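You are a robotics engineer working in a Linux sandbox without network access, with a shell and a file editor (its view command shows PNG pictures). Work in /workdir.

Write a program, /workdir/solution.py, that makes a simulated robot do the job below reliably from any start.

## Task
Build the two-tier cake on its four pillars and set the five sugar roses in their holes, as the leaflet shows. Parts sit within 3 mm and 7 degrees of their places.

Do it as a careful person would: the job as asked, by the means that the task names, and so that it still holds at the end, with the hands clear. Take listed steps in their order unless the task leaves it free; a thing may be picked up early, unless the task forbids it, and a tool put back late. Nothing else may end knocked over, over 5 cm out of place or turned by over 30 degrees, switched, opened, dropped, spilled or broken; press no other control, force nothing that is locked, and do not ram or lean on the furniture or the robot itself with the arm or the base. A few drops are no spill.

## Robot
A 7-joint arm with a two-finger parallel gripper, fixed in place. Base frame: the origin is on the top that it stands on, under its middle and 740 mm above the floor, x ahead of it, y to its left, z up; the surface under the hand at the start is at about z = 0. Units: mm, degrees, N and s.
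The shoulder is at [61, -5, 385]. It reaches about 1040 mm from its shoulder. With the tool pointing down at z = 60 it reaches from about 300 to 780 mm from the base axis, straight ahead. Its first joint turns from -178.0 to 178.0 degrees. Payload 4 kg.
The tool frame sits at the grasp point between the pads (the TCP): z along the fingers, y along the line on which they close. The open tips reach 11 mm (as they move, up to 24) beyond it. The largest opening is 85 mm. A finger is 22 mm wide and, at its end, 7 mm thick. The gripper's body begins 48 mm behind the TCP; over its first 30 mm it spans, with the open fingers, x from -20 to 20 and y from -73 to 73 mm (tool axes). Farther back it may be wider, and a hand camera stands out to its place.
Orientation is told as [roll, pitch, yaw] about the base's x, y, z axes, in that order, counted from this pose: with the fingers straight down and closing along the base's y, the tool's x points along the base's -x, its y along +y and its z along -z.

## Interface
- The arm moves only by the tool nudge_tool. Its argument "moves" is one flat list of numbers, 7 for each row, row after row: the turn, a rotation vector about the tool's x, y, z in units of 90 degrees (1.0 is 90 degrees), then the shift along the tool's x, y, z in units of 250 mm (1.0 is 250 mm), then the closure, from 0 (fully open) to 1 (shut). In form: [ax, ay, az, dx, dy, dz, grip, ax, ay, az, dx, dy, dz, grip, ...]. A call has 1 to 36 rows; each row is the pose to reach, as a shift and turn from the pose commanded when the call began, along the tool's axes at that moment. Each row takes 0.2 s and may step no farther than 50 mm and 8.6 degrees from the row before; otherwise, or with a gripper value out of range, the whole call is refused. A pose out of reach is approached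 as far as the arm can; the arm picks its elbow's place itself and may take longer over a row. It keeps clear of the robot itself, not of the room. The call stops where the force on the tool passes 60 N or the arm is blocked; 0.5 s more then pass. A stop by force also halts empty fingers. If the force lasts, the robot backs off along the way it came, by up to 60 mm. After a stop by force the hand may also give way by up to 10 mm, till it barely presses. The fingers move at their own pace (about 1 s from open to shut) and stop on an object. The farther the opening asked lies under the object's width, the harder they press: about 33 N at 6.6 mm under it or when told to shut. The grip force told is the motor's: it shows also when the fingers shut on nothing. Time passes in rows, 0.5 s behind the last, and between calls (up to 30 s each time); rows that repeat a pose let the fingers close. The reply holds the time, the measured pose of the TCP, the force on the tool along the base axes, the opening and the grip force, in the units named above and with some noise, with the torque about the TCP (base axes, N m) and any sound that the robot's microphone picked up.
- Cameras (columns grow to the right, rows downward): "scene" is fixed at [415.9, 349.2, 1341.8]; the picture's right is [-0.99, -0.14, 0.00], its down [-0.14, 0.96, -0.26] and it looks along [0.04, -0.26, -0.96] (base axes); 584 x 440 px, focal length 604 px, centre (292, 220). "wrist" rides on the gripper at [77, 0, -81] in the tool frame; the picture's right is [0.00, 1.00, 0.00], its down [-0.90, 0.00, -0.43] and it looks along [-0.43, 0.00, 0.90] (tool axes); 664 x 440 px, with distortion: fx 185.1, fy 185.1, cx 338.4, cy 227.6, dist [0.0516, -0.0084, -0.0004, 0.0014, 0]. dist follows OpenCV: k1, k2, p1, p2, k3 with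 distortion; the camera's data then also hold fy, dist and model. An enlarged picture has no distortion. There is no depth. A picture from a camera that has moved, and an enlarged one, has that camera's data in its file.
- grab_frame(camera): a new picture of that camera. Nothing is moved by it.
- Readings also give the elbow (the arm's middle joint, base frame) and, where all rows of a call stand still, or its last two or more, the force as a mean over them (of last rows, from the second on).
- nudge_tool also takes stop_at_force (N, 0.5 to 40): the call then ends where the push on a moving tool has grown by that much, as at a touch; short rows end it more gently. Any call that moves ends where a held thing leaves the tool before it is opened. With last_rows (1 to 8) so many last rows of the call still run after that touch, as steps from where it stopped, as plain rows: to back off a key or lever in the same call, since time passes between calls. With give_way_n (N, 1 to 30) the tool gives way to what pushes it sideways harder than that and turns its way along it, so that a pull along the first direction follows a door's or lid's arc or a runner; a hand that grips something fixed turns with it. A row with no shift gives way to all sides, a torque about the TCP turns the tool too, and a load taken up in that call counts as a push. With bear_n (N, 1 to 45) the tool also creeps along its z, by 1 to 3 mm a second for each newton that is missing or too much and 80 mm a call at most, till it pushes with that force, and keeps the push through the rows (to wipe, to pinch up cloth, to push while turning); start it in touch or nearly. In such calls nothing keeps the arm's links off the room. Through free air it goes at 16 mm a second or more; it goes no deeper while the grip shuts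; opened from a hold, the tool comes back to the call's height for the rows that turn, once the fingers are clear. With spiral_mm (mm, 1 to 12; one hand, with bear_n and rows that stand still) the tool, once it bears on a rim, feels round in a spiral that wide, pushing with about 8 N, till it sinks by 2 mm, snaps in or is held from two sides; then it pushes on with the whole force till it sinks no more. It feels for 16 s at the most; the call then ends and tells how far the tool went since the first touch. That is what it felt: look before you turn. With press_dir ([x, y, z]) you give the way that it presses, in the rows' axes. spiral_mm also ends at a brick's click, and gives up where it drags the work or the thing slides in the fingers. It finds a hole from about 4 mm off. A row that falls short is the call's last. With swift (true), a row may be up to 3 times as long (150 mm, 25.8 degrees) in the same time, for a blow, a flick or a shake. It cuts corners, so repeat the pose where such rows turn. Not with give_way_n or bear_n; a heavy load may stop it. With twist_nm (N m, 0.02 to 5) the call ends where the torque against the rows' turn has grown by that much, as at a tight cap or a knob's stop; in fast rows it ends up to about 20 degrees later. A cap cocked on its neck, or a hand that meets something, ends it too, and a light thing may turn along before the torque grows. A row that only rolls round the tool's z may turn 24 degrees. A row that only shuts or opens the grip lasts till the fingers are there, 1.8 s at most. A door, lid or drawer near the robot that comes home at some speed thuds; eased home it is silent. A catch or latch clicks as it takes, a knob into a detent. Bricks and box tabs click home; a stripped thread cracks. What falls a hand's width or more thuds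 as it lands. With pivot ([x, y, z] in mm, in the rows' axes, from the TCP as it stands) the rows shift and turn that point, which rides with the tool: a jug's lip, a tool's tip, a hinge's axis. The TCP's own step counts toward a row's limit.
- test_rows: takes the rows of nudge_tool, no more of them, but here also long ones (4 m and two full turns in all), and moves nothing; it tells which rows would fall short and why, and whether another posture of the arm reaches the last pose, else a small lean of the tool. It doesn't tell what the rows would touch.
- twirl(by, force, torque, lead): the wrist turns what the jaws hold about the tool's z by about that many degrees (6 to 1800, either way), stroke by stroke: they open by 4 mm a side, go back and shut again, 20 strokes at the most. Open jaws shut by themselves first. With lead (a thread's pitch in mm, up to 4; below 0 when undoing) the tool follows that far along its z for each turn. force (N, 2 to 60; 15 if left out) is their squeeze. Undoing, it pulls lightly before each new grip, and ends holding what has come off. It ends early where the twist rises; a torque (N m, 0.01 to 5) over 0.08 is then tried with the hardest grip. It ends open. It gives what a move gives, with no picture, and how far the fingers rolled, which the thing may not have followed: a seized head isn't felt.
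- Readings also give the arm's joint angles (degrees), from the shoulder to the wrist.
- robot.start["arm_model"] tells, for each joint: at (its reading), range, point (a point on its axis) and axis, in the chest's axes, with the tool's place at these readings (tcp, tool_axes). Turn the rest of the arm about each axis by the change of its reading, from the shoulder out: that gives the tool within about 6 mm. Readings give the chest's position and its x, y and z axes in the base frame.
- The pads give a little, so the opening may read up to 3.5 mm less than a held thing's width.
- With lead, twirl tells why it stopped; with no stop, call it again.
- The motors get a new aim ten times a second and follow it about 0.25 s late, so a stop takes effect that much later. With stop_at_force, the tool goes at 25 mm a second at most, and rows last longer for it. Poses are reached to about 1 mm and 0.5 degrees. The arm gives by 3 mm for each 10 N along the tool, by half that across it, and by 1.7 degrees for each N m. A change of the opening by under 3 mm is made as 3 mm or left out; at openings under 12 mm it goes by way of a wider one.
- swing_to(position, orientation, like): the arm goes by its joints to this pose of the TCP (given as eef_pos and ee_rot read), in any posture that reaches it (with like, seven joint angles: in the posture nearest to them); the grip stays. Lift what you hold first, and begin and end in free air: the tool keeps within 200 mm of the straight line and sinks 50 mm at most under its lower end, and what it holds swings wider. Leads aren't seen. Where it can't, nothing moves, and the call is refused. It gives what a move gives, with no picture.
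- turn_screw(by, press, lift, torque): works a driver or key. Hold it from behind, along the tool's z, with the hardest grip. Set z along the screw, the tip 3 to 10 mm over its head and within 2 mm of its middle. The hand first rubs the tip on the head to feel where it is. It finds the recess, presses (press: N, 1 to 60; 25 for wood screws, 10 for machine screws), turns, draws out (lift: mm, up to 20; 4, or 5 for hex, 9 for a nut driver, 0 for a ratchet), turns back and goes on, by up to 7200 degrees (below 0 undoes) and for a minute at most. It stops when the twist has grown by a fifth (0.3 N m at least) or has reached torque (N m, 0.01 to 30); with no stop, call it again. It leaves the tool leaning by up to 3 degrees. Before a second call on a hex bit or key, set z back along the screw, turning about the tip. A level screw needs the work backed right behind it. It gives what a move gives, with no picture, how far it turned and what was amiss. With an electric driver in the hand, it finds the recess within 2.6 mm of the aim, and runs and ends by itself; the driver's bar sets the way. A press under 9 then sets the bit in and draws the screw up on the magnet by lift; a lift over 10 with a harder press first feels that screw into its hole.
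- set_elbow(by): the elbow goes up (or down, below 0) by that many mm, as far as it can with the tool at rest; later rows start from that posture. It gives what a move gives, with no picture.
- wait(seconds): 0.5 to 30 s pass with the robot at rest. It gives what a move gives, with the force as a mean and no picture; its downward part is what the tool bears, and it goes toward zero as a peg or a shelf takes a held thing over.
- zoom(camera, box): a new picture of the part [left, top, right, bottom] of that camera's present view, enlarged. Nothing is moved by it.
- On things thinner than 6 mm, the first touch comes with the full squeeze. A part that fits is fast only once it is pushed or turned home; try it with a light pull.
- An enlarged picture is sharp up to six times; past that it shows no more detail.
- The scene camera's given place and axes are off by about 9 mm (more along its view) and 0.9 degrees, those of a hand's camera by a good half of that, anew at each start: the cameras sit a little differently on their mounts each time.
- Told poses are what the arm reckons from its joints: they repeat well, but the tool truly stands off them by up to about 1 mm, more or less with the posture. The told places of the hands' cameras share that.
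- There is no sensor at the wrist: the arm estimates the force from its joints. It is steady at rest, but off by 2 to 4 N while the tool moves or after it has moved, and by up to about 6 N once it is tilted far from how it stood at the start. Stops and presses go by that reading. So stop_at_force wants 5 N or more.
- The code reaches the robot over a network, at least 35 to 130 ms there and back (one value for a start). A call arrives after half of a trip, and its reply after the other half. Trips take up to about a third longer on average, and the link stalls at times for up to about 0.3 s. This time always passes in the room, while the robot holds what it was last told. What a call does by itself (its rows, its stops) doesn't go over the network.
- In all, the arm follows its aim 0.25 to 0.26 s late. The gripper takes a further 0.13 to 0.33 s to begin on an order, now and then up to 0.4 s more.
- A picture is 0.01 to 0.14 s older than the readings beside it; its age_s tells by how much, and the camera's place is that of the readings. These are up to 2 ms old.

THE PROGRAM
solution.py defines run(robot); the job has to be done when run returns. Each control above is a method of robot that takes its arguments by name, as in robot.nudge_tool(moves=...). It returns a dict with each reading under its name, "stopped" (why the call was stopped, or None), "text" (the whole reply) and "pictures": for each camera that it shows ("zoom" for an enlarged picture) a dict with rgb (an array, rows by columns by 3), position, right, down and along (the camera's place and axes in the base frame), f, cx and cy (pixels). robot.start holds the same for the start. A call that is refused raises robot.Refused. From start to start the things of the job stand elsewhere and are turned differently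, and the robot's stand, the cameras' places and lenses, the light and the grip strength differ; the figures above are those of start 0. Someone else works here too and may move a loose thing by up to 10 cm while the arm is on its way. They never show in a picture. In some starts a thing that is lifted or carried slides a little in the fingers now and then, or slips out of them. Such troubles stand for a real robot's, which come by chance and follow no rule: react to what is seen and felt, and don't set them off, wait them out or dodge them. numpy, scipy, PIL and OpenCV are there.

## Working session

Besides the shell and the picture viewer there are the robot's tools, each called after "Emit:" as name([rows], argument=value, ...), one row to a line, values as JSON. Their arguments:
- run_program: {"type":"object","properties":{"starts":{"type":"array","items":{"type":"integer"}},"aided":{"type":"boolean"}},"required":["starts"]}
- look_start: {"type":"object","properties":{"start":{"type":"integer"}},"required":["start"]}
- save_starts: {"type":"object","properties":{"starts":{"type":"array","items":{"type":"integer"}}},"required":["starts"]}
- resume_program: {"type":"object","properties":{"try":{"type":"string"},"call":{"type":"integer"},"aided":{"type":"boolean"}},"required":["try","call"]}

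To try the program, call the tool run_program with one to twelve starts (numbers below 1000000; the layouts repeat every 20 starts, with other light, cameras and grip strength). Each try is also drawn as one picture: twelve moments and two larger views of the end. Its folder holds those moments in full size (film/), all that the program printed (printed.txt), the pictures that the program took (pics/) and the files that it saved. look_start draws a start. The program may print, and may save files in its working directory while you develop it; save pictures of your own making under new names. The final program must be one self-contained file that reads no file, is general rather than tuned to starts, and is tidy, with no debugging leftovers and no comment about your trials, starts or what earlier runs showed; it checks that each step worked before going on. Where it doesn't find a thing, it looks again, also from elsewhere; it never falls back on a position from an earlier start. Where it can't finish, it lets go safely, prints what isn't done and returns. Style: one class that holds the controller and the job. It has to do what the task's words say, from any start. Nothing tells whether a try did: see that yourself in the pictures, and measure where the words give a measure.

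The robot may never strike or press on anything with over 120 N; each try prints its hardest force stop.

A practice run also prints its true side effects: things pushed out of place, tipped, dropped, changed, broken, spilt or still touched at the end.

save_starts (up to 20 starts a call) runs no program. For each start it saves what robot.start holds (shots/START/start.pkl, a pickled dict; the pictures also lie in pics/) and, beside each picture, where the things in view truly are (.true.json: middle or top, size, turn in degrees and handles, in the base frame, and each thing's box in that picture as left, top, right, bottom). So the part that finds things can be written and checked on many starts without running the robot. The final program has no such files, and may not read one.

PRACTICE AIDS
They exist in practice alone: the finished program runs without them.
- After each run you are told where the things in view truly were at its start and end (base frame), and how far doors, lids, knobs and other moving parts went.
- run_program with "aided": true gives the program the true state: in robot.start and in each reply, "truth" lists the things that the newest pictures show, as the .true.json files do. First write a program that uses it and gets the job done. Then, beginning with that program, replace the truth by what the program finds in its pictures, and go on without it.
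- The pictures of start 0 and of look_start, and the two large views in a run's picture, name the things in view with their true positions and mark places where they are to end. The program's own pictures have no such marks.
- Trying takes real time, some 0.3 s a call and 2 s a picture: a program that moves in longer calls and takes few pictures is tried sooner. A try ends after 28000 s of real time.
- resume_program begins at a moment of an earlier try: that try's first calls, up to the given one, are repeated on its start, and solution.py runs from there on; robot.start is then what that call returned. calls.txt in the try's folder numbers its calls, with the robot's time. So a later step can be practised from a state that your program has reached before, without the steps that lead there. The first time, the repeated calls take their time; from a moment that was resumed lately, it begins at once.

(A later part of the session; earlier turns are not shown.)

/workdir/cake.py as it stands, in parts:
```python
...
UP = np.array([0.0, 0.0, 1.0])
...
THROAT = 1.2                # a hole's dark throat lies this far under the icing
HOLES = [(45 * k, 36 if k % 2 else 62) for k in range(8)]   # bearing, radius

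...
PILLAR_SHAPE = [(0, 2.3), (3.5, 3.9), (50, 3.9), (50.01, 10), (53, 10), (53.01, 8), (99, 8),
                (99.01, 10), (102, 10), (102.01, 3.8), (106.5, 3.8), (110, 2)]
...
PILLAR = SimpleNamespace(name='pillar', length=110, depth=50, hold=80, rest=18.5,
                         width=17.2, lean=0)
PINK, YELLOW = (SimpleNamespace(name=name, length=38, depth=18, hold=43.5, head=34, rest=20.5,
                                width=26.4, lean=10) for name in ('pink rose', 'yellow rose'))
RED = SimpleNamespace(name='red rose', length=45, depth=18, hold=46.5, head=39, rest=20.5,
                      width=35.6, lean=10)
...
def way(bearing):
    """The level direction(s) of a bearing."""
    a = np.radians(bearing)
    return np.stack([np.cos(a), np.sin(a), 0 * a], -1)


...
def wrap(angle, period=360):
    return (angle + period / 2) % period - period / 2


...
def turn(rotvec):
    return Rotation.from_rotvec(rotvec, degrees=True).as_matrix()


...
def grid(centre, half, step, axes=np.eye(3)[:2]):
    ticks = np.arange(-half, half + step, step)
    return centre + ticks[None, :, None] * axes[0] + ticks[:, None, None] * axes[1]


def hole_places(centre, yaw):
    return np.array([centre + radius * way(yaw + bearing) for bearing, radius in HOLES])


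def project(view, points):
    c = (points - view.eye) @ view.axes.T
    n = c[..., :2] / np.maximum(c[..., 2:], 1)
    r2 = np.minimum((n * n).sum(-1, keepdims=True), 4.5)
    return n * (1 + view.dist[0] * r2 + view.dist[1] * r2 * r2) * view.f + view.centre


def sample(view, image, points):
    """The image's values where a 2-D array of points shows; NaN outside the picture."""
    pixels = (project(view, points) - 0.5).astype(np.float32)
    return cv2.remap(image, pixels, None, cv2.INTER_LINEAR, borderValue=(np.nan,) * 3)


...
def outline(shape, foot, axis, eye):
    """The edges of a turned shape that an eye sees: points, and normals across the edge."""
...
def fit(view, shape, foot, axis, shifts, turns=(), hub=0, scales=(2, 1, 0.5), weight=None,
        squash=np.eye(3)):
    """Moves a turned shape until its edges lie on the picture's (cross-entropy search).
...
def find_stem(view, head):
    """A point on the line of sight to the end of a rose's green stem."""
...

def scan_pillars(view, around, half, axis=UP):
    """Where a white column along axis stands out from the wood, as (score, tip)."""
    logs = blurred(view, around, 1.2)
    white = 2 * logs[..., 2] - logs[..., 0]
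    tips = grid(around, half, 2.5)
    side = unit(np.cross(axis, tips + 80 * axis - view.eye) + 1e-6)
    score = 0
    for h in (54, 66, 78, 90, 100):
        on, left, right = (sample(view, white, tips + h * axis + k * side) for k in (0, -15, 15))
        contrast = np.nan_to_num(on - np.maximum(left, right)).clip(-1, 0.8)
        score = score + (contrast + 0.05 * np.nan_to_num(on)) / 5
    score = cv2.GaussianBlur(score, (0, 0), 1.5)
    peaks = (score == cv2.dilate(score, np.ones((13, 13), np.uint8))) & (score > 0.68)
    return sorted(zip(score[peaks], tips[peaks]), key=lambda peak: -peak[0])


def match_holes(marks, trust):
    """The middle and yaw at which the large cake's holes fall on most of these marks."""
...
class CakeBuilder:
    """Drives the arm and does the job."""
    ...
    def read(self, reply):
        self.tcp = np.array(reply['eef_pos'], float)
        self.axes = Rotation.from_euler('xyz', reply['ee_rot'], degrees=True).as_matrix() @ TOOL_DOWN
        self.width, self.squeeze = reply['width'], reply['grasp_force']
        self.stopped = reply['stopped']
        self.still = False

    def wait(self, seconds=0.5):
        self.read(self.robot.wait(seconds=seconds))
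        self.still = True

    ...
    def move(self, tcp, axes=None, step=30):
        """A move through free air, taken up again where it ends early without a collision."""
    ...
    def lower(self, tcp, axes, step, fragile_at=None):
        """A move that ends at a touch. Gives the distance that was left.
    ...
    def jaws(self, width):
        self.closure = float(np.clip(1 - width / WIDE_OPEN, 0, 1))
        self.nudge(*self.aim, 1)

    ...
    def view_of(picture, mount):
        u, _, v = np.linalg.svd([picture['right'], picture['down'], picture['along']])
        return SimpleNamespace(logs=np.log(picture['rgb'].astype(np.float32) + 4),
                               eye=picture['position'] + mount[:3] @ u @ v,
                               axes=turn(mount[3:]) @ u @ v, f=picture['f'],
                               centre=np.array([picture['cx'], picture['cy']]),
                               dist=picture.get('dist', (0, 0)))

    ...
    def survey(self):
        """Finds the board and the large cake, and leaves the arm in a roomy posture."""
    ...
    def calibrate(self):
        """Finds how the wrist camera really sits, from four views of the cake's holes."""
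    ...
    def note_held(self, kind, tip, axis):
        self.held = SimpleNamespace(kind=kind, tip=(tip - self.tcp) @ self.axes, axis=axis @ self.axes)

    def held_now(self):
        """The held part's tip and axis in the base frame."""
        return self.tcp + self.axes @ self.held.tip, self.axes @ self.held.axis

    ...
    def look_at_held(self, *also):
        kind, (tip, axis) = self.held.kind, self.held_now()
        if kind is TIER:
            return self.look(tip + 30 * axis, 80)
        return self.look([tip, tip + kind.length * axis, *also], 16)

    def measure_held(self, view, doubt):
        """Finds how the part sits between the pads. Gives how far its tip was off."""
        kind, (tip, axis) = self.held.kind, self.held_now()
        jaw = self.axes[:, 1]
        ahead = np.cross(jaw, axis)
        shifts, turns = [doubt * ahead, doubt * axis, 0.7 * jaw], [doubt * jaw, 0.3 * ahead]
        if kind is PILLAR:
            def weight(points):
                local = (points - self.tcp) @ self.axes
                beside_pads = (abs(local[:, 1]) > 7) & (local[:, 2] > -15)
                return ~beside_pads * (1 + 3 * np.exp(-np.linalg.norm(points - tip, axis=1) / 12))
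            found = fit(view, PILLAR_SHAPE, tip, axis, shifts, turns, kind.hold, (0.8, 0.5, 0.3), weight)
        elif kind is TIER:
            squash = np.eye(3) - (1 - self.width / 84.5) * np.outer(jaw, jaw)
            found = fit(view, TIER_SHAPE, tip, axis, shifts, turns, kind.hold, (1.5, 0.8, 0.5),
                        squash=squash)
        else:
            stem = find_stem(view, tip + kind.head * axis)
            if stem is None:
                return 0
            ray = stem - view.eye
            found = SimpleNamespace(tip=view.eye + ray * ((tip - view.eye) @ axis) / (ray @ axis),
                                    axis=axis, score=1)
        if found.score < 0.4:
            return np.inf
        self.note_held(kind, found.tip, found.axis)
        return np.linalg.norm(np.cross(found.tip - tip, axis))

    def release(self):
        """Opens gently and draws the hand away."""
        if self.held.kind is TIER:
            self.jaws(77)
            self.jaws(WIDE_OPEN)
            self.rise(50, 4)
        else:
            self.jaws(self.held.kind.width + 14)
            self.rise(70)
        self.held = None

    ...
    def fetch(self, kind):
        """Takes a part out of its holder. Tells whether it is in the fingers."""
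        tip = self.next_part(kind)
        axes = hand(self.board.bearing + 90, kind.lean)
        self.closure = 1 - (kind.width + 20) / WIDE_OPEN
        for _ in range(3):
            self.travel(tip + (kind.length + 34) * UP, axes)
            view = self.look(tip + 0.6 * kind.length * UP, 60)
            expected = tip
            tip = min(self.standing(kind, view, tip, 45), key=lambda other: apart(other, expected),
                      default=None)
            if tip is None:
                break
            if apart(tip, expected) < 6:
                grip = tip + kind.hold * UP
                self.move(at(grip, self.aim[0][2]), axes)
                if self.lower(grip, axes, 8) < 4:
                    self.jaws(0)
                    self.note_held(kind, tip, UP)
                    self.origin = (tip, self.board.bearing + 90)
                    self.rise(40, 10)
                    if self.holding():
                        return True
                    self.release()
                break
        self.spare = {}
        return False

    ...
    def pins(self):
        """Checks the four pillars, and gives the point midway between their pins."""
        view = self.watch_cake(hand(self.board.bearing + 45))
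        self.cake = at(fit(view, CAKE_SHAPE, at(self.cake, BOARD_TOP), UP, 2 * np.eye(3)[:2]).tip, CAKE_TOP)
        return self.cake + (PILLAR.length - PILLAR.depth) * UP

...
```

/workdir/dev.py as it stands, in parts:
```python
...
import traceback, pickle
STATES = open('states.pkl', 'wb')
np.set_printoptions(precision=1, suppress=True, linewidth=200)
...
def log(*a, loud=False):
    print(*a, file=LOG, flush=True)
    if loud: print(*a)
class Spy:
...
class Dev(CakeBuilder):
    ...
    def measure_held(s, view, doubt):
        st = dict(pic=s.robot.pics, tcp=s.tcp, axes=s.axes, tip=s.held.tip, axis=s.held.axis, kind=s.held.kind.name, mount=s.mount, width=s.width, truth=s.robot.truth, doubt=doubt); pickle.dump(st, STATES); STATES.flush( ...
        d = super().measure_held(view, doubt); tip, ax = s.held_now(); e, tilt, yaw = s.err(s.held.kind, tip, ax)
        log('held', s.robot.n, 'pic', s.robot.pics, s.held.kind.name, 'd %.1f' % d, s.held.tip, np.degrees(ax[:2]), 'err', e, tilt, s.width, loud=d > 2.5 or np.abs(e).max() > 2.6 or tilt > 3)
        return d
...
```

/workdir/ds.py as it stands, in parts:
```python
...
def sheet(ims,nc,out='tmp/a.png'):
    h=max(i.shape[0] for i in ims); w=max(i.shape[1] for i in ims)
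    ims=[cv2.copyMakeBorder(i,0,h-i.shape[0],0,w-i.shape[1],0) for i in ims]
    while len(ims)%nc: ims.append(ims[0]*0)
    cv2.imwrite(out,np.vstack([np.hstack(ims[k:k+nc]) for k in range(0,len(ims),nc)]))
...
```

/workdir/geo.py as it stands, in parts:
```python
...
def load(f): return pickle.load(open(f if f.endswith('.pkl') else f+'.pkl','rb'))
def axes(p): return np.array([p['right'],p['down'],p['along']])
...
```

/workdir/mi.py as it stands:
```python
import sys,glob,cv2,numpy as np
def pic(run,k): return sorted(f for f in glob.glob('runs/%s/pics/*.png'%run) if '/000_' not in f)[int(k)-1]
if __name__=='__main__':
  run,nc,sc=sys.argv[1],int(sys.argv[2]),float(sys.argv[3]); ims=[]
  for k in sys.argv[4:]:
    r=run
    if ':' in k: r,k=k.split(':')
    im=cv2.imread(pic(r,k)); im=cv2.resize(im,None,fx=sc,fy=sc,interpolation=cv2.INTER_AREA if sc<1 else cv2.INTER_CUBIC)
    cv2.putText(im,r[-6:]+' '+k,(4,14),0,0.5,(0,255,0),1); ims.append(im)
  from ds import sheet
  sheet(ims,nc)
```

```bash
cd /workdir && grep -v "^    " runs/043_start53/log.txt | tail -42; cat ds.py
```

```text
next 126 pink rose [688.7 107.4  20.5] {'pink rose': 1, 'yellow rose': 2, 'red rose': 1, 'pillar': 0}
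lower 134 left 0.3 [689.5 108.6  63.9]
fetch 136 pink rose True 26.5
held 141 pic 31 pink rose d 2.2 [ 5.5  0.8 43.1] [-0.1  0.1] err [-2.2 -0.5  0.1] 0 25.5
held 145 pic 32 pink rose d 0.1 [ 5.6  0.7 43.1] [-0.1  0.1] err [-2.6 -0.4  0.5] 0 25.5
lower 147 left 0.3 [358.1  44.1 113.7]
seated 151 pink rose True [-2.1 -0.6  0.5] 0
next 151 pink rose [688.4 -57.1  20.5] {'pink rose': 0, 'yellow rose': 2, 'red rose': 1, 'pillar': 0}
lower 158 left 0.4 [688.8 -56.   63.9]
fetch 160 pink rose True 26.5
held 165 pic 36 pink rose d 5.6 [ 2.   0.9 43.8] [-0.2 -0. ] err [-5.5 -0.9 -4.7] 0 25.2
held 166 pic 37 pink rose d 0.1 [ 1.9  0.9 43.9] [-0.2 -0. ] err [-5.7 -0.9 -4.7] 0 25.2
held 170 pic 38 pink rose d 0.5 [ 2.3  1.1 43.8] [ 0.1 -0.1] err [-5.3 -1.6 -4.7] 1 25.2
STOP 172 232.2 [486.1, 50.0, 122.7] 25.2 23.1 [-0.5, 1.2, 1.8] stopped in row 8: the force 
STOP 174 234.2 [485.7, 49.9, 124.7] 25.2 22.8 [-0.3, 0.7, 2.4] stopped in row 3: the force 
STOP 176 237.0 [486.8, 50.3, 120.4] 25.2 22.6 [-1.0, -0.6, 0.3] stopped in row 4: the force 
STOP 178 239.4 [486.5, 50.5, 119.0] 25.2 22.9 [-1.6, -1.3, 2.5] stopped in row 3: the force 
lower 178 left 5.1 [486.5  50.5 119. ]
held 184 pic 40 pink rose d 2.3 [ 0.   0.8 44.2] [-0.1 -0.1] err [-8.1 -1.  -6.2] 0 25.2
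held 188 pic 41 pink rose d 0.8 [ 0.8  0.9 44.1] [0.1 0.4] err [-6.9 -0.9 -6.8] 1 25.2
STOP 190 252.1 [487.4, 51.0, 123.8] 25.2 23.5 [-1.0, 1.1, 0.6] stopped in row 8: the force 
STOP 192 254.5 [487.3, 50.3, 121.6] 25.2 23.1 [-1.1, 0.1, 1.9] stopped in row 4: the force 
STOP 197 259.7 [488.6, 51.4, 119.4] 25.2 22.9 [-1.4, 1.0, 3.3] stopped in row 2: the force 
STOP 199 262.2 [488.8, 51.1, 119.2] 25.2 22.6 [-1.2, 1.7, 3.2] stopped in row 3: the force 
lower 199 left 5.5 [488.8  51.1 119.2]
held 205 pic 43 pink rose d 0.8 [ 0.   0.7 44.2] [0.2 0.1] err [-8.4 -0.6 -7.5] 1 25.2
held 209 pic 44 pink rose d 0.1 [ 0.1  0.6 44.2] [0.2 0.1] err [-7.8 -0.7 -7.6] 1 25.2
STOP 214 278.0 [489.3, 51.1, 120.4] 25.2 22.7 [-1.3, 0.3, 1.5] stopped in row 2: the force 
STOP 216 280.4 [490.1, 51.6, 119.9] 25.2 23.0 [0.5, 1.4, 0.9] stopped in row 3: the force 
lower 216 left 6.5 [490.1  51.6 119.9]
held 222 pic 46 pink rose d 0.2 [ 0.3  0.5 44.2] [ 0.2 -0.1] err [-8.1 -1.1 -8.4] 2 25.2
held 226 pic 47 pink rose d 0.3 [ 0.1  0.3 44.2] [ 0.2 -0.1] err [-8.5 -0.6 -8.5] 2 25.2
STOP 228 293.4 [489.2, 49.9, 119.6] 25.2 22.9 [-1.5, 0.3, 0.4] stopped in row 8: the force 
STOP 230 295.8 [489.4, 50.1, 120.7] 25.2 22.3 [-0.8, 0.5, 1.0] stopped in row 3: the force 
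lower 230 left 6.7 [489.4  50.1 120.7]
held 236 pic 49 pink rose d 0.3 [ 0.2  0.6 44.2] [-0.   0.2] err [-8.2 -1.1 -8.5] 2 25.2
held 240 pic 50 pink rose d 0.4 [ 0.4  0.2 44.1] [ 0.1 -0.3] err [-8.5 -0.2 -8.6] 2 25.2
STOP 242 309.2 [488.1, 49.8, 118.4] 25.2 22.8 [-1.0, 0.6, 2.0] stopped in row 8: the force 
STOP 244 311.6 [488.1, 49.8, 120.0] 25.2 22.8 [-1.2, -0.5, 1.4] stopped in row 3: the force 
STOP 246 314.1 [488.3, 50.0, 118.7] 25.2 22.7 [-1.6, 1.1, 1.4] stopped in row 3: the force 
lower 246 left 4.8 [488.3  50.  118.7]
seated 250 pink rose False [ 6.1  4.5 -7.5] 64
import glob,pickle,os,numpy as np
np.set_printoptions(precision=2,suppress=True,linewidth=200)
DS=sorted(glob.glob('runs/013_start*')+glob.glob('runs/025_start*'))
def ld(D,n):
    g=sorted(glob.glob(D+'/*'+n+'.pkl')); return [pickle.load(open(f,'rb')) for f in g]
def tr(d,n): return [t for t in d['truth'] if n in t['name']]
def cal(D): return np.load('tmp/cal_%s.npy'%D.split('start')[-1])
import cv2
def overlay(v,pts,box=None,k=2,txt=''):
    from v import project
    im=cv2.resize(v.pic['rgb'][...,::-1],None,fx=k,fy=k,interpolation=cv2.INTER_CUBIC)
    im=(255*(im/255.)**0.7).astype(np.uint8)
    uv=project(v,pts)*k
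    for u in uv: cv2.circle(im,(int(u[0]),int(u[1])),1,(0,220,0),-1)
    if box:
        c=((uv.min(0)+uv.max(0))/2); im=cv2.getRectSubPix(im,box,(float(c[0]),float(c[1])))
    cv2.putText(im,txt,(4,14),0,0.5,(0,255,255),1)
    return im
def sheet(ims,nc,out='tmp/a.png'):
    h=max(i.shape[0] for i in ims); w=max(i.shape[1] for i in ims)
    ims=[cv2.copyMakeBorder(i,0,h-i.shape[0],0,w-i.shape[1],0) for i in ims]
    while len(ims)%nc: ims.append(ims[0]*0)
    cv2.imwrite(out,np.vstack([np.hstack(ims[k:k+nc]) for k in range(0,len(ims),nc)]))
def near(d,n,X): return min(tr(d,n),key=lambda t:np.linalg.norm(np.array(t['centre'])-X))
```

```bash
cd /workdir && python3 mi.py 043_start53 2 1 31 36 32 38
```

```text
(no output)
```

View /workdir/tmp/a.png

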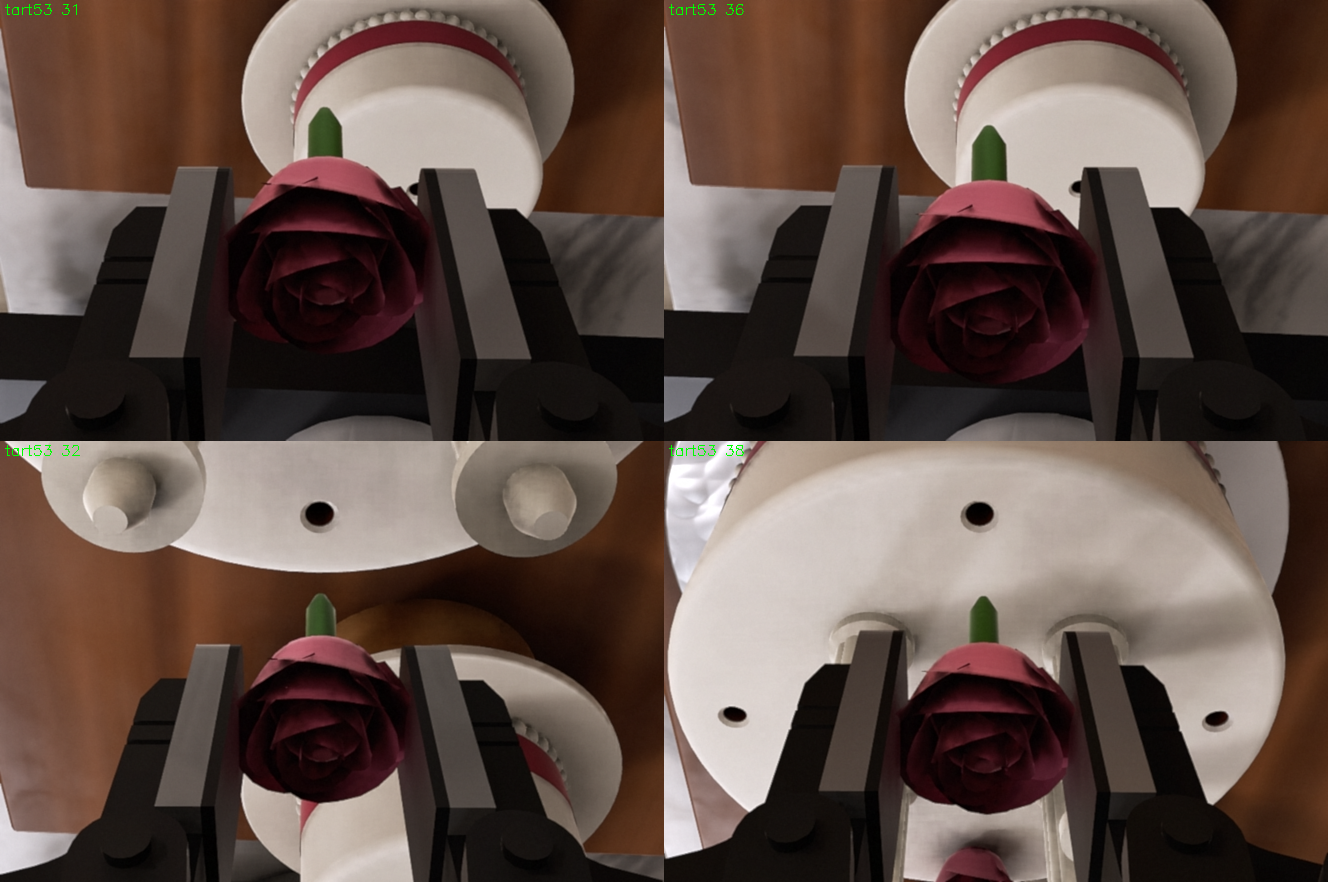

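```bash
cd /workdir && for r in 042_start45 043_start42 043_start44 043_start46 043_start48 043_start51 043_start53; do echo == $r; grep -E "^(mount|seated|pins|tier|spot_tier)" runs/$r/log.txt | cut -c1-110; done
```

```text
== 042_start45
mount [-5.403, 4.075, 1.134, -0.235, 0.198, -0.414] [444.5 -46.   87.5] 2.2085635972089754
seated 62 pillar True [ 0.1 -0.3  0.5] 0
seated 86 pillar True [-0.1 -0.4  0.5] 0
seated 109 pillar True [-0.2 -0.8  0.5] 0
seated 134 pillar True [-0.3 -0.9  0.5] 0
seated 159 pink rose True [ 0.4 -0.3  0.5] 0
seated 183 pink rose True [ 0.1 -0.8  0.5] 0
seated 207 yellow rose True [0.3 0.1 0.5] 0
seated 231 yellow rose True [-0.5  0.2  0.5] 0
spot_tier 236 pic 54 [239.1 -22.5  44.8] (array([1.1, 0.5, 0.8]), 0, -178.0)
spot_tier 239 pic 55 None 
tier 243 [239.1 -22.5  44.8] [1.1 0.5 0.8] feet err 0.1
pins 246 [-0.3 -0.5] -0.1
spot_tier 250 pic 58 [238.5 -22.9  44.6] (array([0.5, 0.1, 0.6]), 0, -178.0)
spot_tier 276 pic 61 [444.4 -46.1 139.8] (array([ 0.4, -0.1,  0.8]), 0, -178.0)
seated 299 red rose True [ 1.  -0.1  1.3] 0
== 043_start42
mount [2.259, -0.401, 10.646, -0.175, -0.273, 0.18] [450.5  45.3  87.5] -3.4642397905236084
seated 52 pillar True [ 1.  -0.7  0.5] 0
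seated 87 pillar True [0.6 0.1 0.5] 0
seated 121 pillar True [0.1 0.5 0.5] 0
seated 146 pillar True [ 0.2 -0.2  0.5] 0
seated 171 pink rose True [-0.7  0.5  0.5] 0
seated 195 pink rose True [-0.2 -0.8  0.5] 0
seated 219 yellow rose True [-0.2 -0.3  0.5] 0
seated 243 yellow rose True [ 0.3 -0.9  0.5] 0
spot_tier 248 pic 58 [247.4  87.   45.3] (array([0.4, 1. , 1.3]), 0, 177.0)
spot_tier 251 pic 59 [247.1  86.3  45.3] (array([0.1, 0.3, 1.3]), 0, 177.0)
tier 255 [247.4  87.   45.3] [0.4 1.  1.3] feet err -0.2
pins 258 [ 1.1 -0.8] -0.0
spot_tier 262 pic 62 [247.6  85.5  45.2] (array([ 0.6, -0.5,  1.2]), 0, 177.0)
spot_tier 283 pic 65 [451.   45.4 140.3] (array([ 1. , -0.6,  1.3]), 0, 177.0)
seated 305 red rose True [ 0.9 -0.8  1.8] 0
== 043_start44
mount [-1.635, 0.445, 3.909, 0.097, 0.155, -0.058] [508.9  16.4  87.5] -0.19977029411925162
seated 52 pillar True [-0.7 -0.6  0.5] 0
seated 85 pillar True [-0.5  0.9  0.5] 0
seated 118 pillar True [-0.3  1.1  0.5] 0
seated 142 pillar True [-0.5  0.8  0.5] 0
seated 166 pink rose True [-0.   0.4  0.5] 0
seated 190 pink rose True [-0.   0.3  0.5] 0
seated 214 yellow rose True [-0.8  0.2  0.5] 0
seated 238 yellow rose True [-1.1  1.6  0.5] 0
spot_tier 243 pic 57 [289.  -16.4  45. ] (array([-0. ,  0.6,  1. ]), 0, 176.0)
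spot_tier 246 pic 58 [288.3 -17.2  44.7] (array([-0.7, -0.2,  0.7]), 0, 176.0)
tier 250 [289.  -16.4  45. ] [-0.   0.6  1. ] feet err 0.1
pins 253 [-1.3  0.5] -0.2
spot_tier 257 pic 61 [288.  -17.5  44.7] (array([-1. , -0.5,  0.7]), 0, 176.0)
spot_tier 278 pic 64 [509.6  15.9 139.3] (array([-0.4, -0.1,  0.3]), 0, 180.0)
seated 300 red rose True [-0.5  0.4  0.8] 0
== 043_start46
mount [-1.413, -0.101, 3.169, 0.031, 0.321, 0.087] [425.3 -25.4  87.5] 11.547973102163336
seated 52 pillar True [-1.   1.7  0.5] 0
seated 77 pillar True [-0.7  0.4  0.5] 0
seated 101 pillar True [-0.8  1.7  0.5] 0
seated 127 pillar True [-0.6  1.8  0.5] 0
seated 153 pink rose True [-0.6  1.   0.5] 0
seated 178 pink rose True [-1.1  0.9  0.5] 0
seated 203 yellow rose True [-0.3  1.1  0.5] 0
seated 227 yellow rose True [-0.4  1.4  0.5] 0
spot_tier 232 pic 55 [236.3  54.1  45.7] (array([-0.7,  1.1,  1.7]), 0, 178.0)
spot_tier 235 pic 56 [236.4  55.9  45.3] (array([-0.6,  2.9,  1.3]), 0, 178.0)
tier 239 [236.3  54.1  45.7] [-0.7  1.1  1.7] feet err -0.3
pins 242 [-1.   2.8] 0.6
spot_tier 246 pic 59 [235.9  53.9  45.3] (array([-1.1,  0.9,  1.3]), 0, 178.0)
spot_tier 268 pic 62 [424.2 -21.4 139.2] (array([-0.8,  0.6,  0.2]), 1, -160.0)
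seated 290 red rose True [-0.4  2.2 -0.3] 0
== 043_start48
mount [1.001, -4.879, 1.297, -0.013, -0.121, 0.225] [446.7  26.5  87.5] -0.3954260657440507
seated 52 pillar True [ 0.4 -1.1  0.5] 0
seated 77 pillar True [-0.1 -0.5  0.5] 0
seated 101 pillar True [ 0.4 -1.3  0.5] 0
seated 125 pillar True [ 1.1 -1.2  0.5] 0
seated 149 pink rose True [ 0.9 -0.2  0.5] 0
seated 173 pink rose True [ 0.8 -0.1  0.5] 0
seated 197 yellow rose True [ 0.2 -0.4  0.5] 0
seated 221 yellow rose True [0.1 0.3 0.5] 0
spot_tier 226 pic 51 [243.1  56.2  45.5] (array([ 2.1, -1.8,  1.5]), 0, 180.0)
spot_tier 229 pic 52 [243.3  59.1  45.7] (array([2.3, 1.1, 1.7]), 0, 180.0)
tier 233 [243.1  56.2  45.5] [ 2.1 -1.8  1.5] feet err -0.2
pins 236 [ 0.2 -0.4] -0.2
spot_tier 240 pic 55 [241.9  57.9  44.7] (array([ 0.9, -0.1,  0.7]), 0, 180.0)
spot_tier 261 pic 58 [446.1  26.9 139.7] (array([ 0.1, -0.1,  0.7]), 0, 179.0)
seated 283 red rose True [-0.  -1.1  1.2] 0
== 043_start51
mount [-0.472, -0.534, 0.152, -0.127, -0.329, 0.387] [350.2 274.2  87.5] 49.82504929372413
seated 52 pillar True [0.9 1.3 0.5] 0
seated 87 pillar True [-0.5  0.8  0.5] 0
seated 111 pillar True [0.1 0.7 0.5] 0
seated 137 pillar True [-0.4  1.   0.5] 0
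seated 162 pink rose True [-1.2 -0.1  0.5] 0
seated 187 pink rose True [-0.   0.9  0.5] 0
seated 211 yellow rose True [0.3 0.5 0.5] 0
seated 235 yellow rose True [1.3 0.7 0.5] 0
spot_tier 240 pic 56 [196.1 135.1  45. ] (array([ 1.1, -0.9,  1. ]), 0, -130.0)
spot_tier 243 pic 57 [195.1 137.2  45.3] (array([0.1, 1.2, 1.3]), 0, -130.0)
tier 247 [196.1 135.1  45. ] [ 1.1 -0.9  1. ] feet err 1.6
pins 250 [-0.3  1.4] 0.1
spot_tier 254 pic 60 [195.3 136.6  45.4] (array([0.3, 0.6, 1.4]), 0, -130.0)
spot_tier 275 pic 63 [349.8 274.  140.6] (array([-0.2,  1. ,  1.6]), 0, -130.0)
seated 298 red rose True [0.4 1.1 2.1] 0
== 043_start53
mount [-1.905, 4.084, 3.293, 0.508, -0.257, 0.443] [418.6  46.3  87.5] 2.3126698386557667
seated 52 pillar True [-1.3 -0.2  0.5] 0
seated 77 pillar True [-0.9 -0.6  0.5] 0
seated 101 pillar True [-1.5 -0.5  0.5] 0
seated 126 pillar True [-1.1 -0.5  0.5] 0
seated 151 pink rose True [-2.1 -0.6  0.5] 0
seated 250 pink rose False [ 6.1  4.5 -7.5] 64
```

```bash
cd /workdir && sed -n '/^pins/,/^spot_tier 268/p' runs/043_start46/log.txt | cut -c1-150; for r in 042_start45 043_start42 043_start44 043_start48 043_start51; do grep -E "^(pins|held.*small)" runs/$r/log.txt | cut -c1-150; done
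```

```text
pins 242 [-1.   2.8] 0.6
    243 nudge_tool 305.2 [236.9, 53.5, 190.2] 84.9 0.1 [0.8, -0.7, -0.9] 
    244 nudge_tool 306.1 [236.8, 53.8, 137.9] 84.9 0.0 [-0.5, -1.4, -0.3] 
spot_tier 246 pic 59 [235.9  53.9  45.3] (array([-1.1,  0.9,  1.3]), 0, 178.0)
    247 nudge_tool 308.4 [235.8, 53.7, 126.1] 84.9 0.1 [-0.9, -0.6, 2.3] 
    248 nudge_tool 310.9 [236.5, 53.7, 87.6] 84.9 0.1 [0.1, -1.3, 0.0] 
lower 248 left 0.7 [236.5  53.7  87.6]
    249 nudge_tool 312.8 [236.5, 54.0, 88.3] 70.8 8.9 [-0.1, -1.0, 2.9] 
    254 nudge_tool 320.1 [235.9, 53.5, 92.3] 70.8 2.3 [-0.1, -0.7, -3.8] 
held 257 pic 60 small tier d 0.8 [15.9 -0.8 38.9] [-0.8 -0.8] err [-1.   0.8  2.1] 0 70.8
grip_tier 257 True 70.8 2.1
    258 nudge_tool 326.1 [235.3, 53.9, 208.5] 70.8 2.0 [-0.1, -0.3, -4.1] 
    259 nudge_tool 330.4 [426.3, -24.0, 208.2] 70.8 2.0 [-1.1, -1.1, -2.9] 
held 261 pic 61 small tier d 0.7 [15.5 -0.5 39.7] [0.4 0.8] err [-0.6  0.8  0.8] 1 70.8
    262 nudge_tool 332.8 [425.9, -23.2, 202.4] 70.8 1.8 [0.7, -2.1, -3.3] 
    263 nudge_tool 334.0 [425.8, -23.6, 191.4] 70.8 2.5 [-0.2, 0.0, -2.7] 
    264 nudge_tool 334.9 [425.4, -22.5, 191.4] 78.0 5.0 [0.0, -0.9, -2.1] 
    265 nudge_tool 336.6 [425.1, -23.5, 191.3] 84.9 0.0 [-0.2, -1.2, 0.4] 
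    266 nudge_tool 339.7 [425.2, -23.9, 241.7] 84.9 0.1 [0.0, -1.2, -2.0] 
spot_tier 268 pic 62 [424.2 -21.4 139.2] (array([-0.8,  0.6,  0.2]), 1, -160.0)
pins 246 [-0.3 -0.5] -0.1
held 265 pic 59 small tier d 1.1 [15.7  0.4 38.8] [-0.6  0.4] err [ 0.5 -1.   0.6] 0 72.0
held 269 pic 60 small tier d 0.1 [15.8  0.3 39.1] [-0.  -0.2] err [ 0.3 -1.   1.3] 1 72.0
pins 258 [ 1.1 -0.8] -0.0
held 272 pic 63 small tier d 0.3 [15.3  0.7 39.1] [-0.2  0.1] err [ 0.5 -0.1  1.3] 0 71.6
held 276 pic 64 small tier d 0.0 [15.4  0.7 39.3] [-0.4 -0.1] err [ 0.4 -0.4  1.6] 0 71.6
pins 253 [-1.3  0.5] -0.2
held 267 pic 62 small tier d 0.5 [16.1  0.1 39.6] [-0.6 -0.3] err [-0.1  0.6  1.5] 0 71.0
held 271 pic 63 small tier d 0.9 [15.4  0.3 40.2] [0.2 0.4] err [-0.1  0.6  0. ] 1 71.0
pins 236 [ 0.2 -0.4] -0.2
held 250 pic 56 small tier d 1.1 [16.5  0.9 39.8] [-0.6 -0.5] err [ 0.4 -0.5  1.3] 0 71.4
held 254 pic 57 small tier d 0.5 [16.3  1.  40.4] [0.3 0. ] err [ 0.7 -0.6  0.1] 1 71.4
pins 250 [-0.3  1.4] 0.1
held 264 pic 61 small tier d 1.4 [15.4 -1.5 38.8] [-0.6 -0.2] err [-0.3  1.8  1.9] 0 71.3
held 268 pic 62 small tier d 0.2 [15.1 -1.6 38.7] [0.6 0.1] err [-0.3  1.9  2. ] 1 71.3
```

```bash
cd /workdir && python3 mi.py 043_start46 2 1 58 60 61 62
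```

```text
(no output)
```

View /workdir/tmp/a.png

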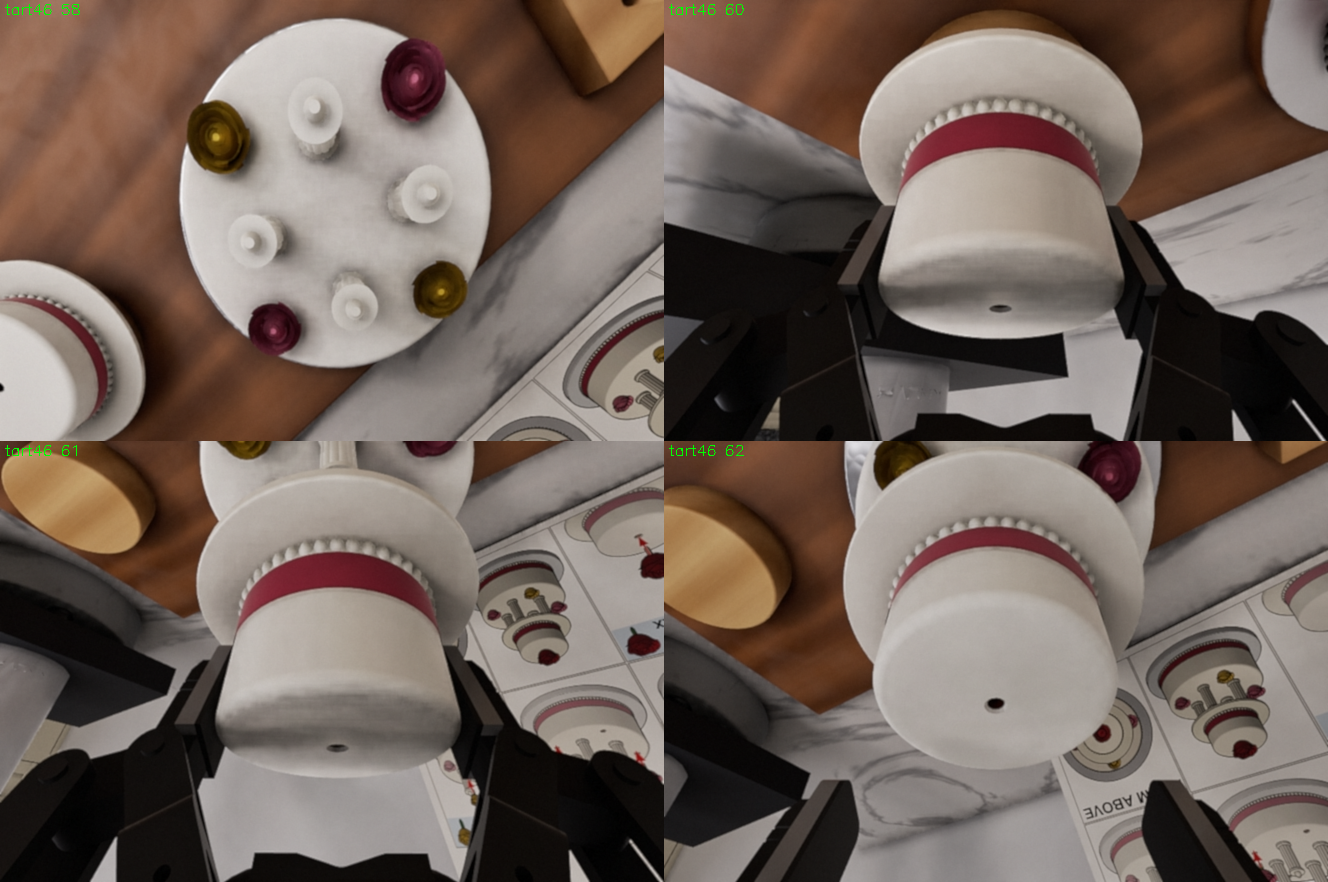

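```bash
cd /workdir && ls runs/043_start46/pics | sed -n 116,124p; cat runs/043_start46/pics/$(ls runs/043_start46/pics | grep json | sed -n 60p); cat > off.py <<'E'
import json,re,pickle,cv2,numpy as np,mi
from cake import *
np.set_printoptions(precision=2,suppress=True,linewidth=200)
def mount(run):
    return np.array(eval(re.search(r'^mount (\[.*?\])',open('runs/%s/log.txt'%run).read(),re.M).group(1)))
def picture(run,k):
    f=mi.pic(run,k); j=json.load(open(f[:-4]+'.json')); j['rgb']=cv2.imread(f)[...,::-1]
    for key in ('position','right','down','along'): j[key]=np.array(j[key])
    return j
def view(run,k): return CakeBuilder.view_of(picture(run,k),mount(run))
def states(run):
    out=[]; f=open('runs/%s/states.pkl'%run,'rb')
    while True:
        try: out.append(pickle.load(f))
        except EOFError: return out
def draw(v,pts,k=2,txt='',box=None):
    im=cv2.resize((np.nan_to_num(np.exp(v.logs)-4)).clip(0,255).astype(np.uint8)[...,::-1],None,fx=k,fy=k,interpolation=cv2.INTER_CUBIC)
    uv=project(v,pts)*k
    for u in uv: cv2.circle(im,(int(u[0]),int(u[1])),1,(0,220,0),-1)
    if box:
        c=((uv.min(0)+uv.max(0))/2); im=cv2.getRectSubPix(im,box,(float(c[0]),float(c[1])))
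    cv2.putText(im,txt,(4,14),0,0.5,(0,255,255),1); return im
E
cat > e1.py <<'E'
from off import *
from ds import sheet
ims=[]
for run in '042_start45 043_start42 043_start44 043_start46 043_start48 043_start51'.split():
    L=open('runs/%s/log.txt'%run).read()
    k=int(re.search(r'^pins.*?spot_tier \d+ pic (\d+)',L,re.M|re.S).group(1))-1
    m=re.search(r'^mount \[.*?\] \[(.*?)\] (\S+)',L,re.M); cake=np.array(m.group(1).split(),float); yaw=float(m.group(2))
    v=view(run,k); pts=[]; tips=[]
    for hole in hole_places(cake,yaw)[1::2]:
        f=fit(v,PILLAR_SHAPE,hole-50*UP+[2,-1,0],UP,2*np.eye(3)[:2],scales=(1.5,1,0.6),weight=lambda p:1.0*(p[:,2]>130))
        tips.append(f.tip); p=outline(PILLAR_SHAPE,f.tip,UP,v.eye)[0]; pts.append(p[p[:,2]>130])
        print(run,(f.tip-hole)[:2],'%.2f'%f.score)
    c,y=match_holes(tips,[1]*4); print('   ->',(c-cake)[:2],wrap(y-yaw,90))
    ims.append(draw(v,np.concatenate(pts)[::3],1.5,run,(440,440)))
sheet(ims,3)
E
python3 e1.py
```

```text
268_zoom.png
271_zoom.json
271_zoom.png
276_zoom.json
276_zoom.png
280_zoom.json
280_zoom.png
292_zoom.json
292_zoom.png
{"position": [425.2, -24.4, 340.1], "right": [0.6854, -0.7281, -0.0002], "down": [-0.6571, -0.6186, 0.4308], "along": [-0.3139, -0.2952, -0.9024], "f": 443.6, "cx": 329.3, "cy": 433.7, "age_s": 0.025}042_start45 [-1.14 -3.86] 0.28
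042_start45 [ 4.52 -7.97] 0.32
042_start45 [0.38 0.17] 0.41
042_start45 [-0.06 -0.76] 0.39
   -> [-0.19 -1.39] -0.5897891822665429
043_start42 [ 1.23 -4.31] 0.29
043_start42 [ 1.36 -4.33] 0.30
043_start42 [ 1.12 -0.19] 0.39
043_start42 [0.58 0.36] 0.47
   -> [ 1.08 -2.12] -0.2634960307746894
043_start44 [-2.3  -4.45] 0.30
043_start44 [ 1.32 -2.51] 0.30
043_start44 [ 0.7  -0.36] 0.37
043_start44 [ 0.31 -0.63] 0.38
   -> [ 0.01 -1.99] -0.07875907915013158
043_start46 [-0.51 -2.41] 0.31
043_start46 [ 0.5 -0.2] 0.41
043_start46 [0.09 1.  ] 0.38
043_start46 [0.16 0.39] 0.39
   -> [ 0.06 -0.3 ] -0.4407108165049749
043_start48 [-1.19 -2.38] 0.27
043_start48 [ 4.39 -7.47] 0.31
043_start48 [0.51 0.3 ] 0.33
043_start48 [-0.57  0.99] 0.37
   -> [-0.43 -0.38] 0.07335382219267217
043_start51 [ 1.78 -8.68] 0.36
043_start51 [ 2.25 -1.98] 0.37
043_start51 [0.42 0.34] 0.40
043_start51 [-0.36  0.24] 0.46
   -> [ 0.49 -0.49] 1.3297134214433584
```

View /workdir/tmp/a.png

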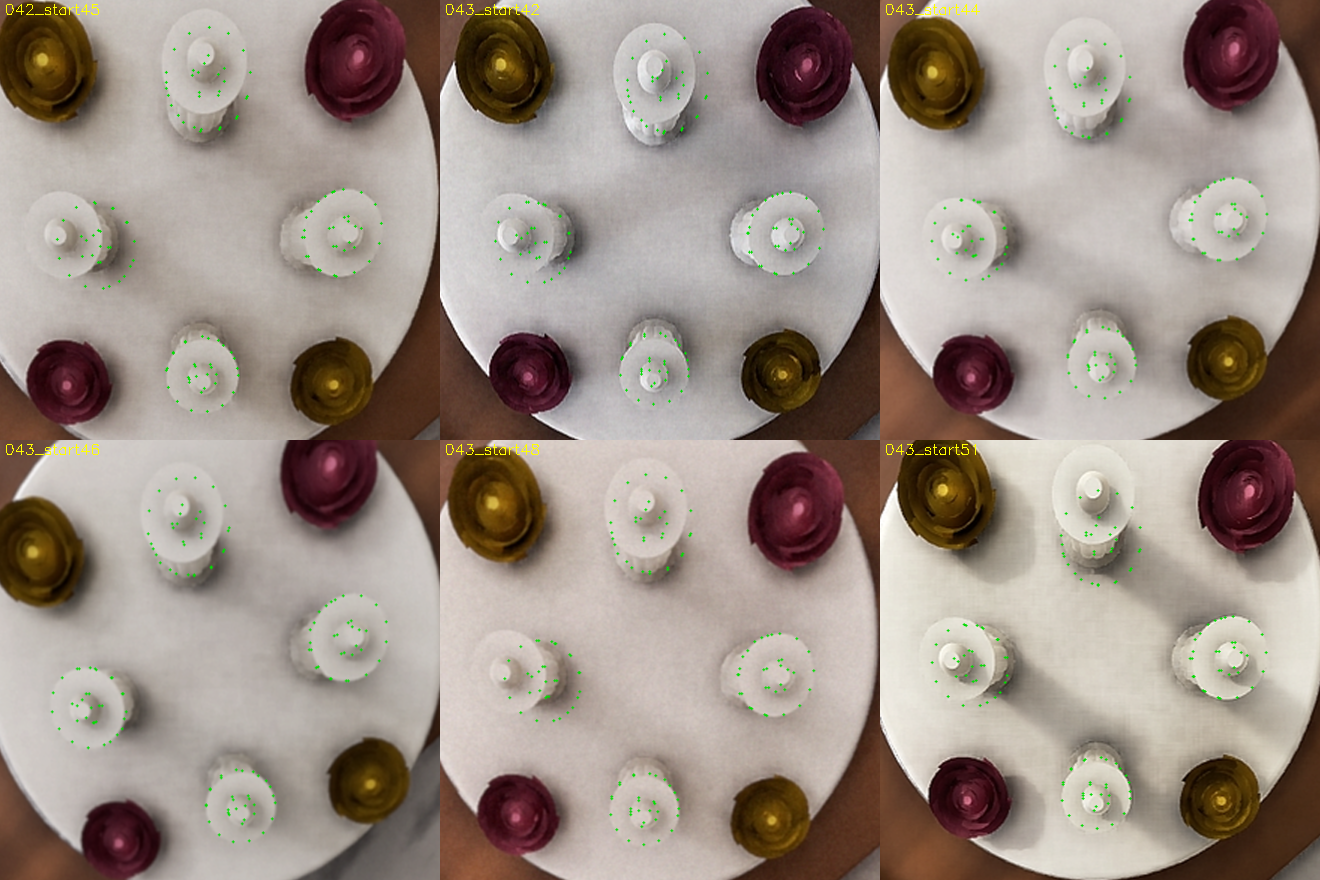

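```bash
cd /workdir && cp cake.py cake_v1.py && python3 - <<'E'
s=open('cake.py').read()
def rep(a,b,n=1):
    global s
    assert s.count(a)==n,(a,s.count(a))
    s=s.replace(a,b)
rep('''def scan_pillars(''','''def petals(view, head, axis, jaw, half):
    """The fine pattern of a rose's petals, in the plane of its head."""
    points = grid(head, half, PETAL_STEP, [np.cross(jaw, axis), jaw])
    red = np.nan_to_num(sample(view, view.logs, points)[..., 0])
    return cv2.GaussianBlur(red, (0, 0), 1) - cv2.GaussianBlur(red, (0, 0), 5)


def follow_head(view, pattern, head, axis, jaw):
    """Where a pattern of petals has slid to between the pads: score, head and axis."""
    for step, count in ((2, 6), (0.5, 3)):
        found = []
        for rise, tilt in product(step * np.arange(-count, count + 1), repeat=2):
            middle, leaning = head + rise * axis, turn(2 * tilt * jaw) @ axis
            scores = cv2.matchTemplate(petals(view, middle, leaning, jaw, 12 + 6 * step), pattern,
                                       cv2.TM_CCOEFF_NORMED)
            _, score, _, cell = cv2.minMaxLoc(scores)
            ahead, aside = (np.array(cell) - (len(scores) - 1) / 2) * PETAL_STEP
            found.append((score, middle + ahead * np.cross(jaw, leaning) + aside * jaw, leaning))
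        score, head, axis = max(found, key=lambda pose: pose[0])
    return score, head, axis


def scan_pillars(''')
rep('''HOLES = [''','''PETAL_STEP = 0.25
HOLES = [''')
rep('''        self.held = SimpleNamespace(kind=kind, tip=(tip - self.tcp) @ self.axes, axis=axis @ self.axes)''',
'''        self.held = SimpleNamespace(kind=kind, tip=(tip - self.tcp) @ self.axes, axis=axis @ self.axes)''')
rep('''            stem = find_stem(view, tip + kind.head * axis)
            if stem is None:
                return 0
            ray = stem - view.eye
            found = SimpleNamespace(tip=view.eye + ray * ((tip - view.eye) @ axis) / (ray @ axis),
                                    axis=axis, score=1)
''','''            score, head, leaning = follow_head(view, self.pattern, tip + kind.head * axis, axis, jaw)
            found = SimpleNamespace(tip=head - kind.head * leaning, axis=leaning, score=score)
            stem = find_stem(view, head)
            if stem is not None:
                ray = stem - view.eye
                found.tip = view.eye + ray * ((found.tip - view.eye) @ leaning) / (ray @ leaning)
        self.score = found.score
''')
rep('''                    self.origin = (tip, self.board.bearing + 90)
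''','''                    self.origin = (tip, self.board.bearing + 90)
                    self.gripped()
''')
rep('''    def release(self):''','''    def gripped(self):
        kind, (tip, axis) = self.held.kind, self.held_now()
        if kind is not PILLAR:
            self.pattern = petals(self.look_at_held(), tip + kind.head * axis, axis, self.axes[:, 1], 10)

    def release(self):''')
open('cake.py','w').write(s)
E
cat > exp.py <<'E'

class Exp(Dev):
    def run(s):
        s.survey(); s.calibrate(); rnd = np.random.default_rng(int(s.cake[0]))
        out = []
        for kind in (PINK, YELLOW, RED, PILLAR):
            s.fetch_exp(kind, rnd, out)
        pickle.dump(out, open('exp.pkl', 'wb'))
    def gripped(s):
        s.ref = dict(pic=s.robot.pics + 1, tcp=s.tcp, axes=s.axes, tip=s.held.tip, axis=s.held.axis)
        super().gripped(); raise StopIteration
    def fetch_exp(s, kind, rnd, out):
        try: s.fetch(kind); return
        except StopIteration: pass
        tip, _ = s.held_now(); tcp0, ax0 = s.aim; held0 = s.held
        for k in range(4):
            s.jaws(kind.width + 14)
            dx, dz, tilt = rnd.uniform(-6, 6), rnd.uniform(-2.5, 6) if kind is not PILLAR else rnd.uniform(-6, 8), rnd.uniform(-9, 9)
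            if k == 0: dx = dz = tilt = 0
            if k == 1: tilt = 0
            ax = turn(tilt * ax0[:, 1]) @ ax0; p = tcp0 + dx * np.cross(ax0[:, 1], UP) + dz * UP
            s.move(p, ax, 4); s.jaws(0); s.wait()
            tt, ta = (tip - s.tcp) @ s.axes, UP @ s.axes
            s.move(p + 45 * UP, ax, 10); s.move(p + 150 * UP, ax)
            s.move(p + 150 * UP - 100 * way(s.board.bearing), turn([0, 0, rnd.uniform(-100, 60)]) @ ax)
            s.held = held0; v = s.look_at_held()
            out.append(dict(kind=kind.name, ref=s.ref, pic=s.robot.pics, tcp=s.tcp, axes=s.axes, tip=held0.tip, axis=held0.axis, true_tip=tt, true_axis=ta, truth=s.robot.truth, width=s.width))
            s.measure_held(v, 2.5)
            print(kind.name, np.array([dx, dz, tilt]), 'err', s.held.tip - tt, '%.1f' % np.degrees(np.cross(s.held.axis, ta)[1]), 'score %.2f' % s.score)
            s.move(p + 150 * UP, ax); s.move(p + 45 * UP, ax); s.lower(p + 0.5 * UP, ax, 6)
        s.release()
def run(robot):
    d = Exp(Spy(robot))
    try: d.run()
    except Exception: traceback.print_exc()
E
sed -i 's/loud=d > 2.5 or np.abs(e).max() > 2.6 or tilt > 3)/loud=LOUD and (d > 2.5 or np.abs(e).max() > 2.6 or tilt > 3))/; s/^STATES = /LOUD = True\nSTATES = /' dev.py
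(cat cake.py dev.py exp.py; echo "LOUD=False") > solution.py
```

```text
(no output)
```

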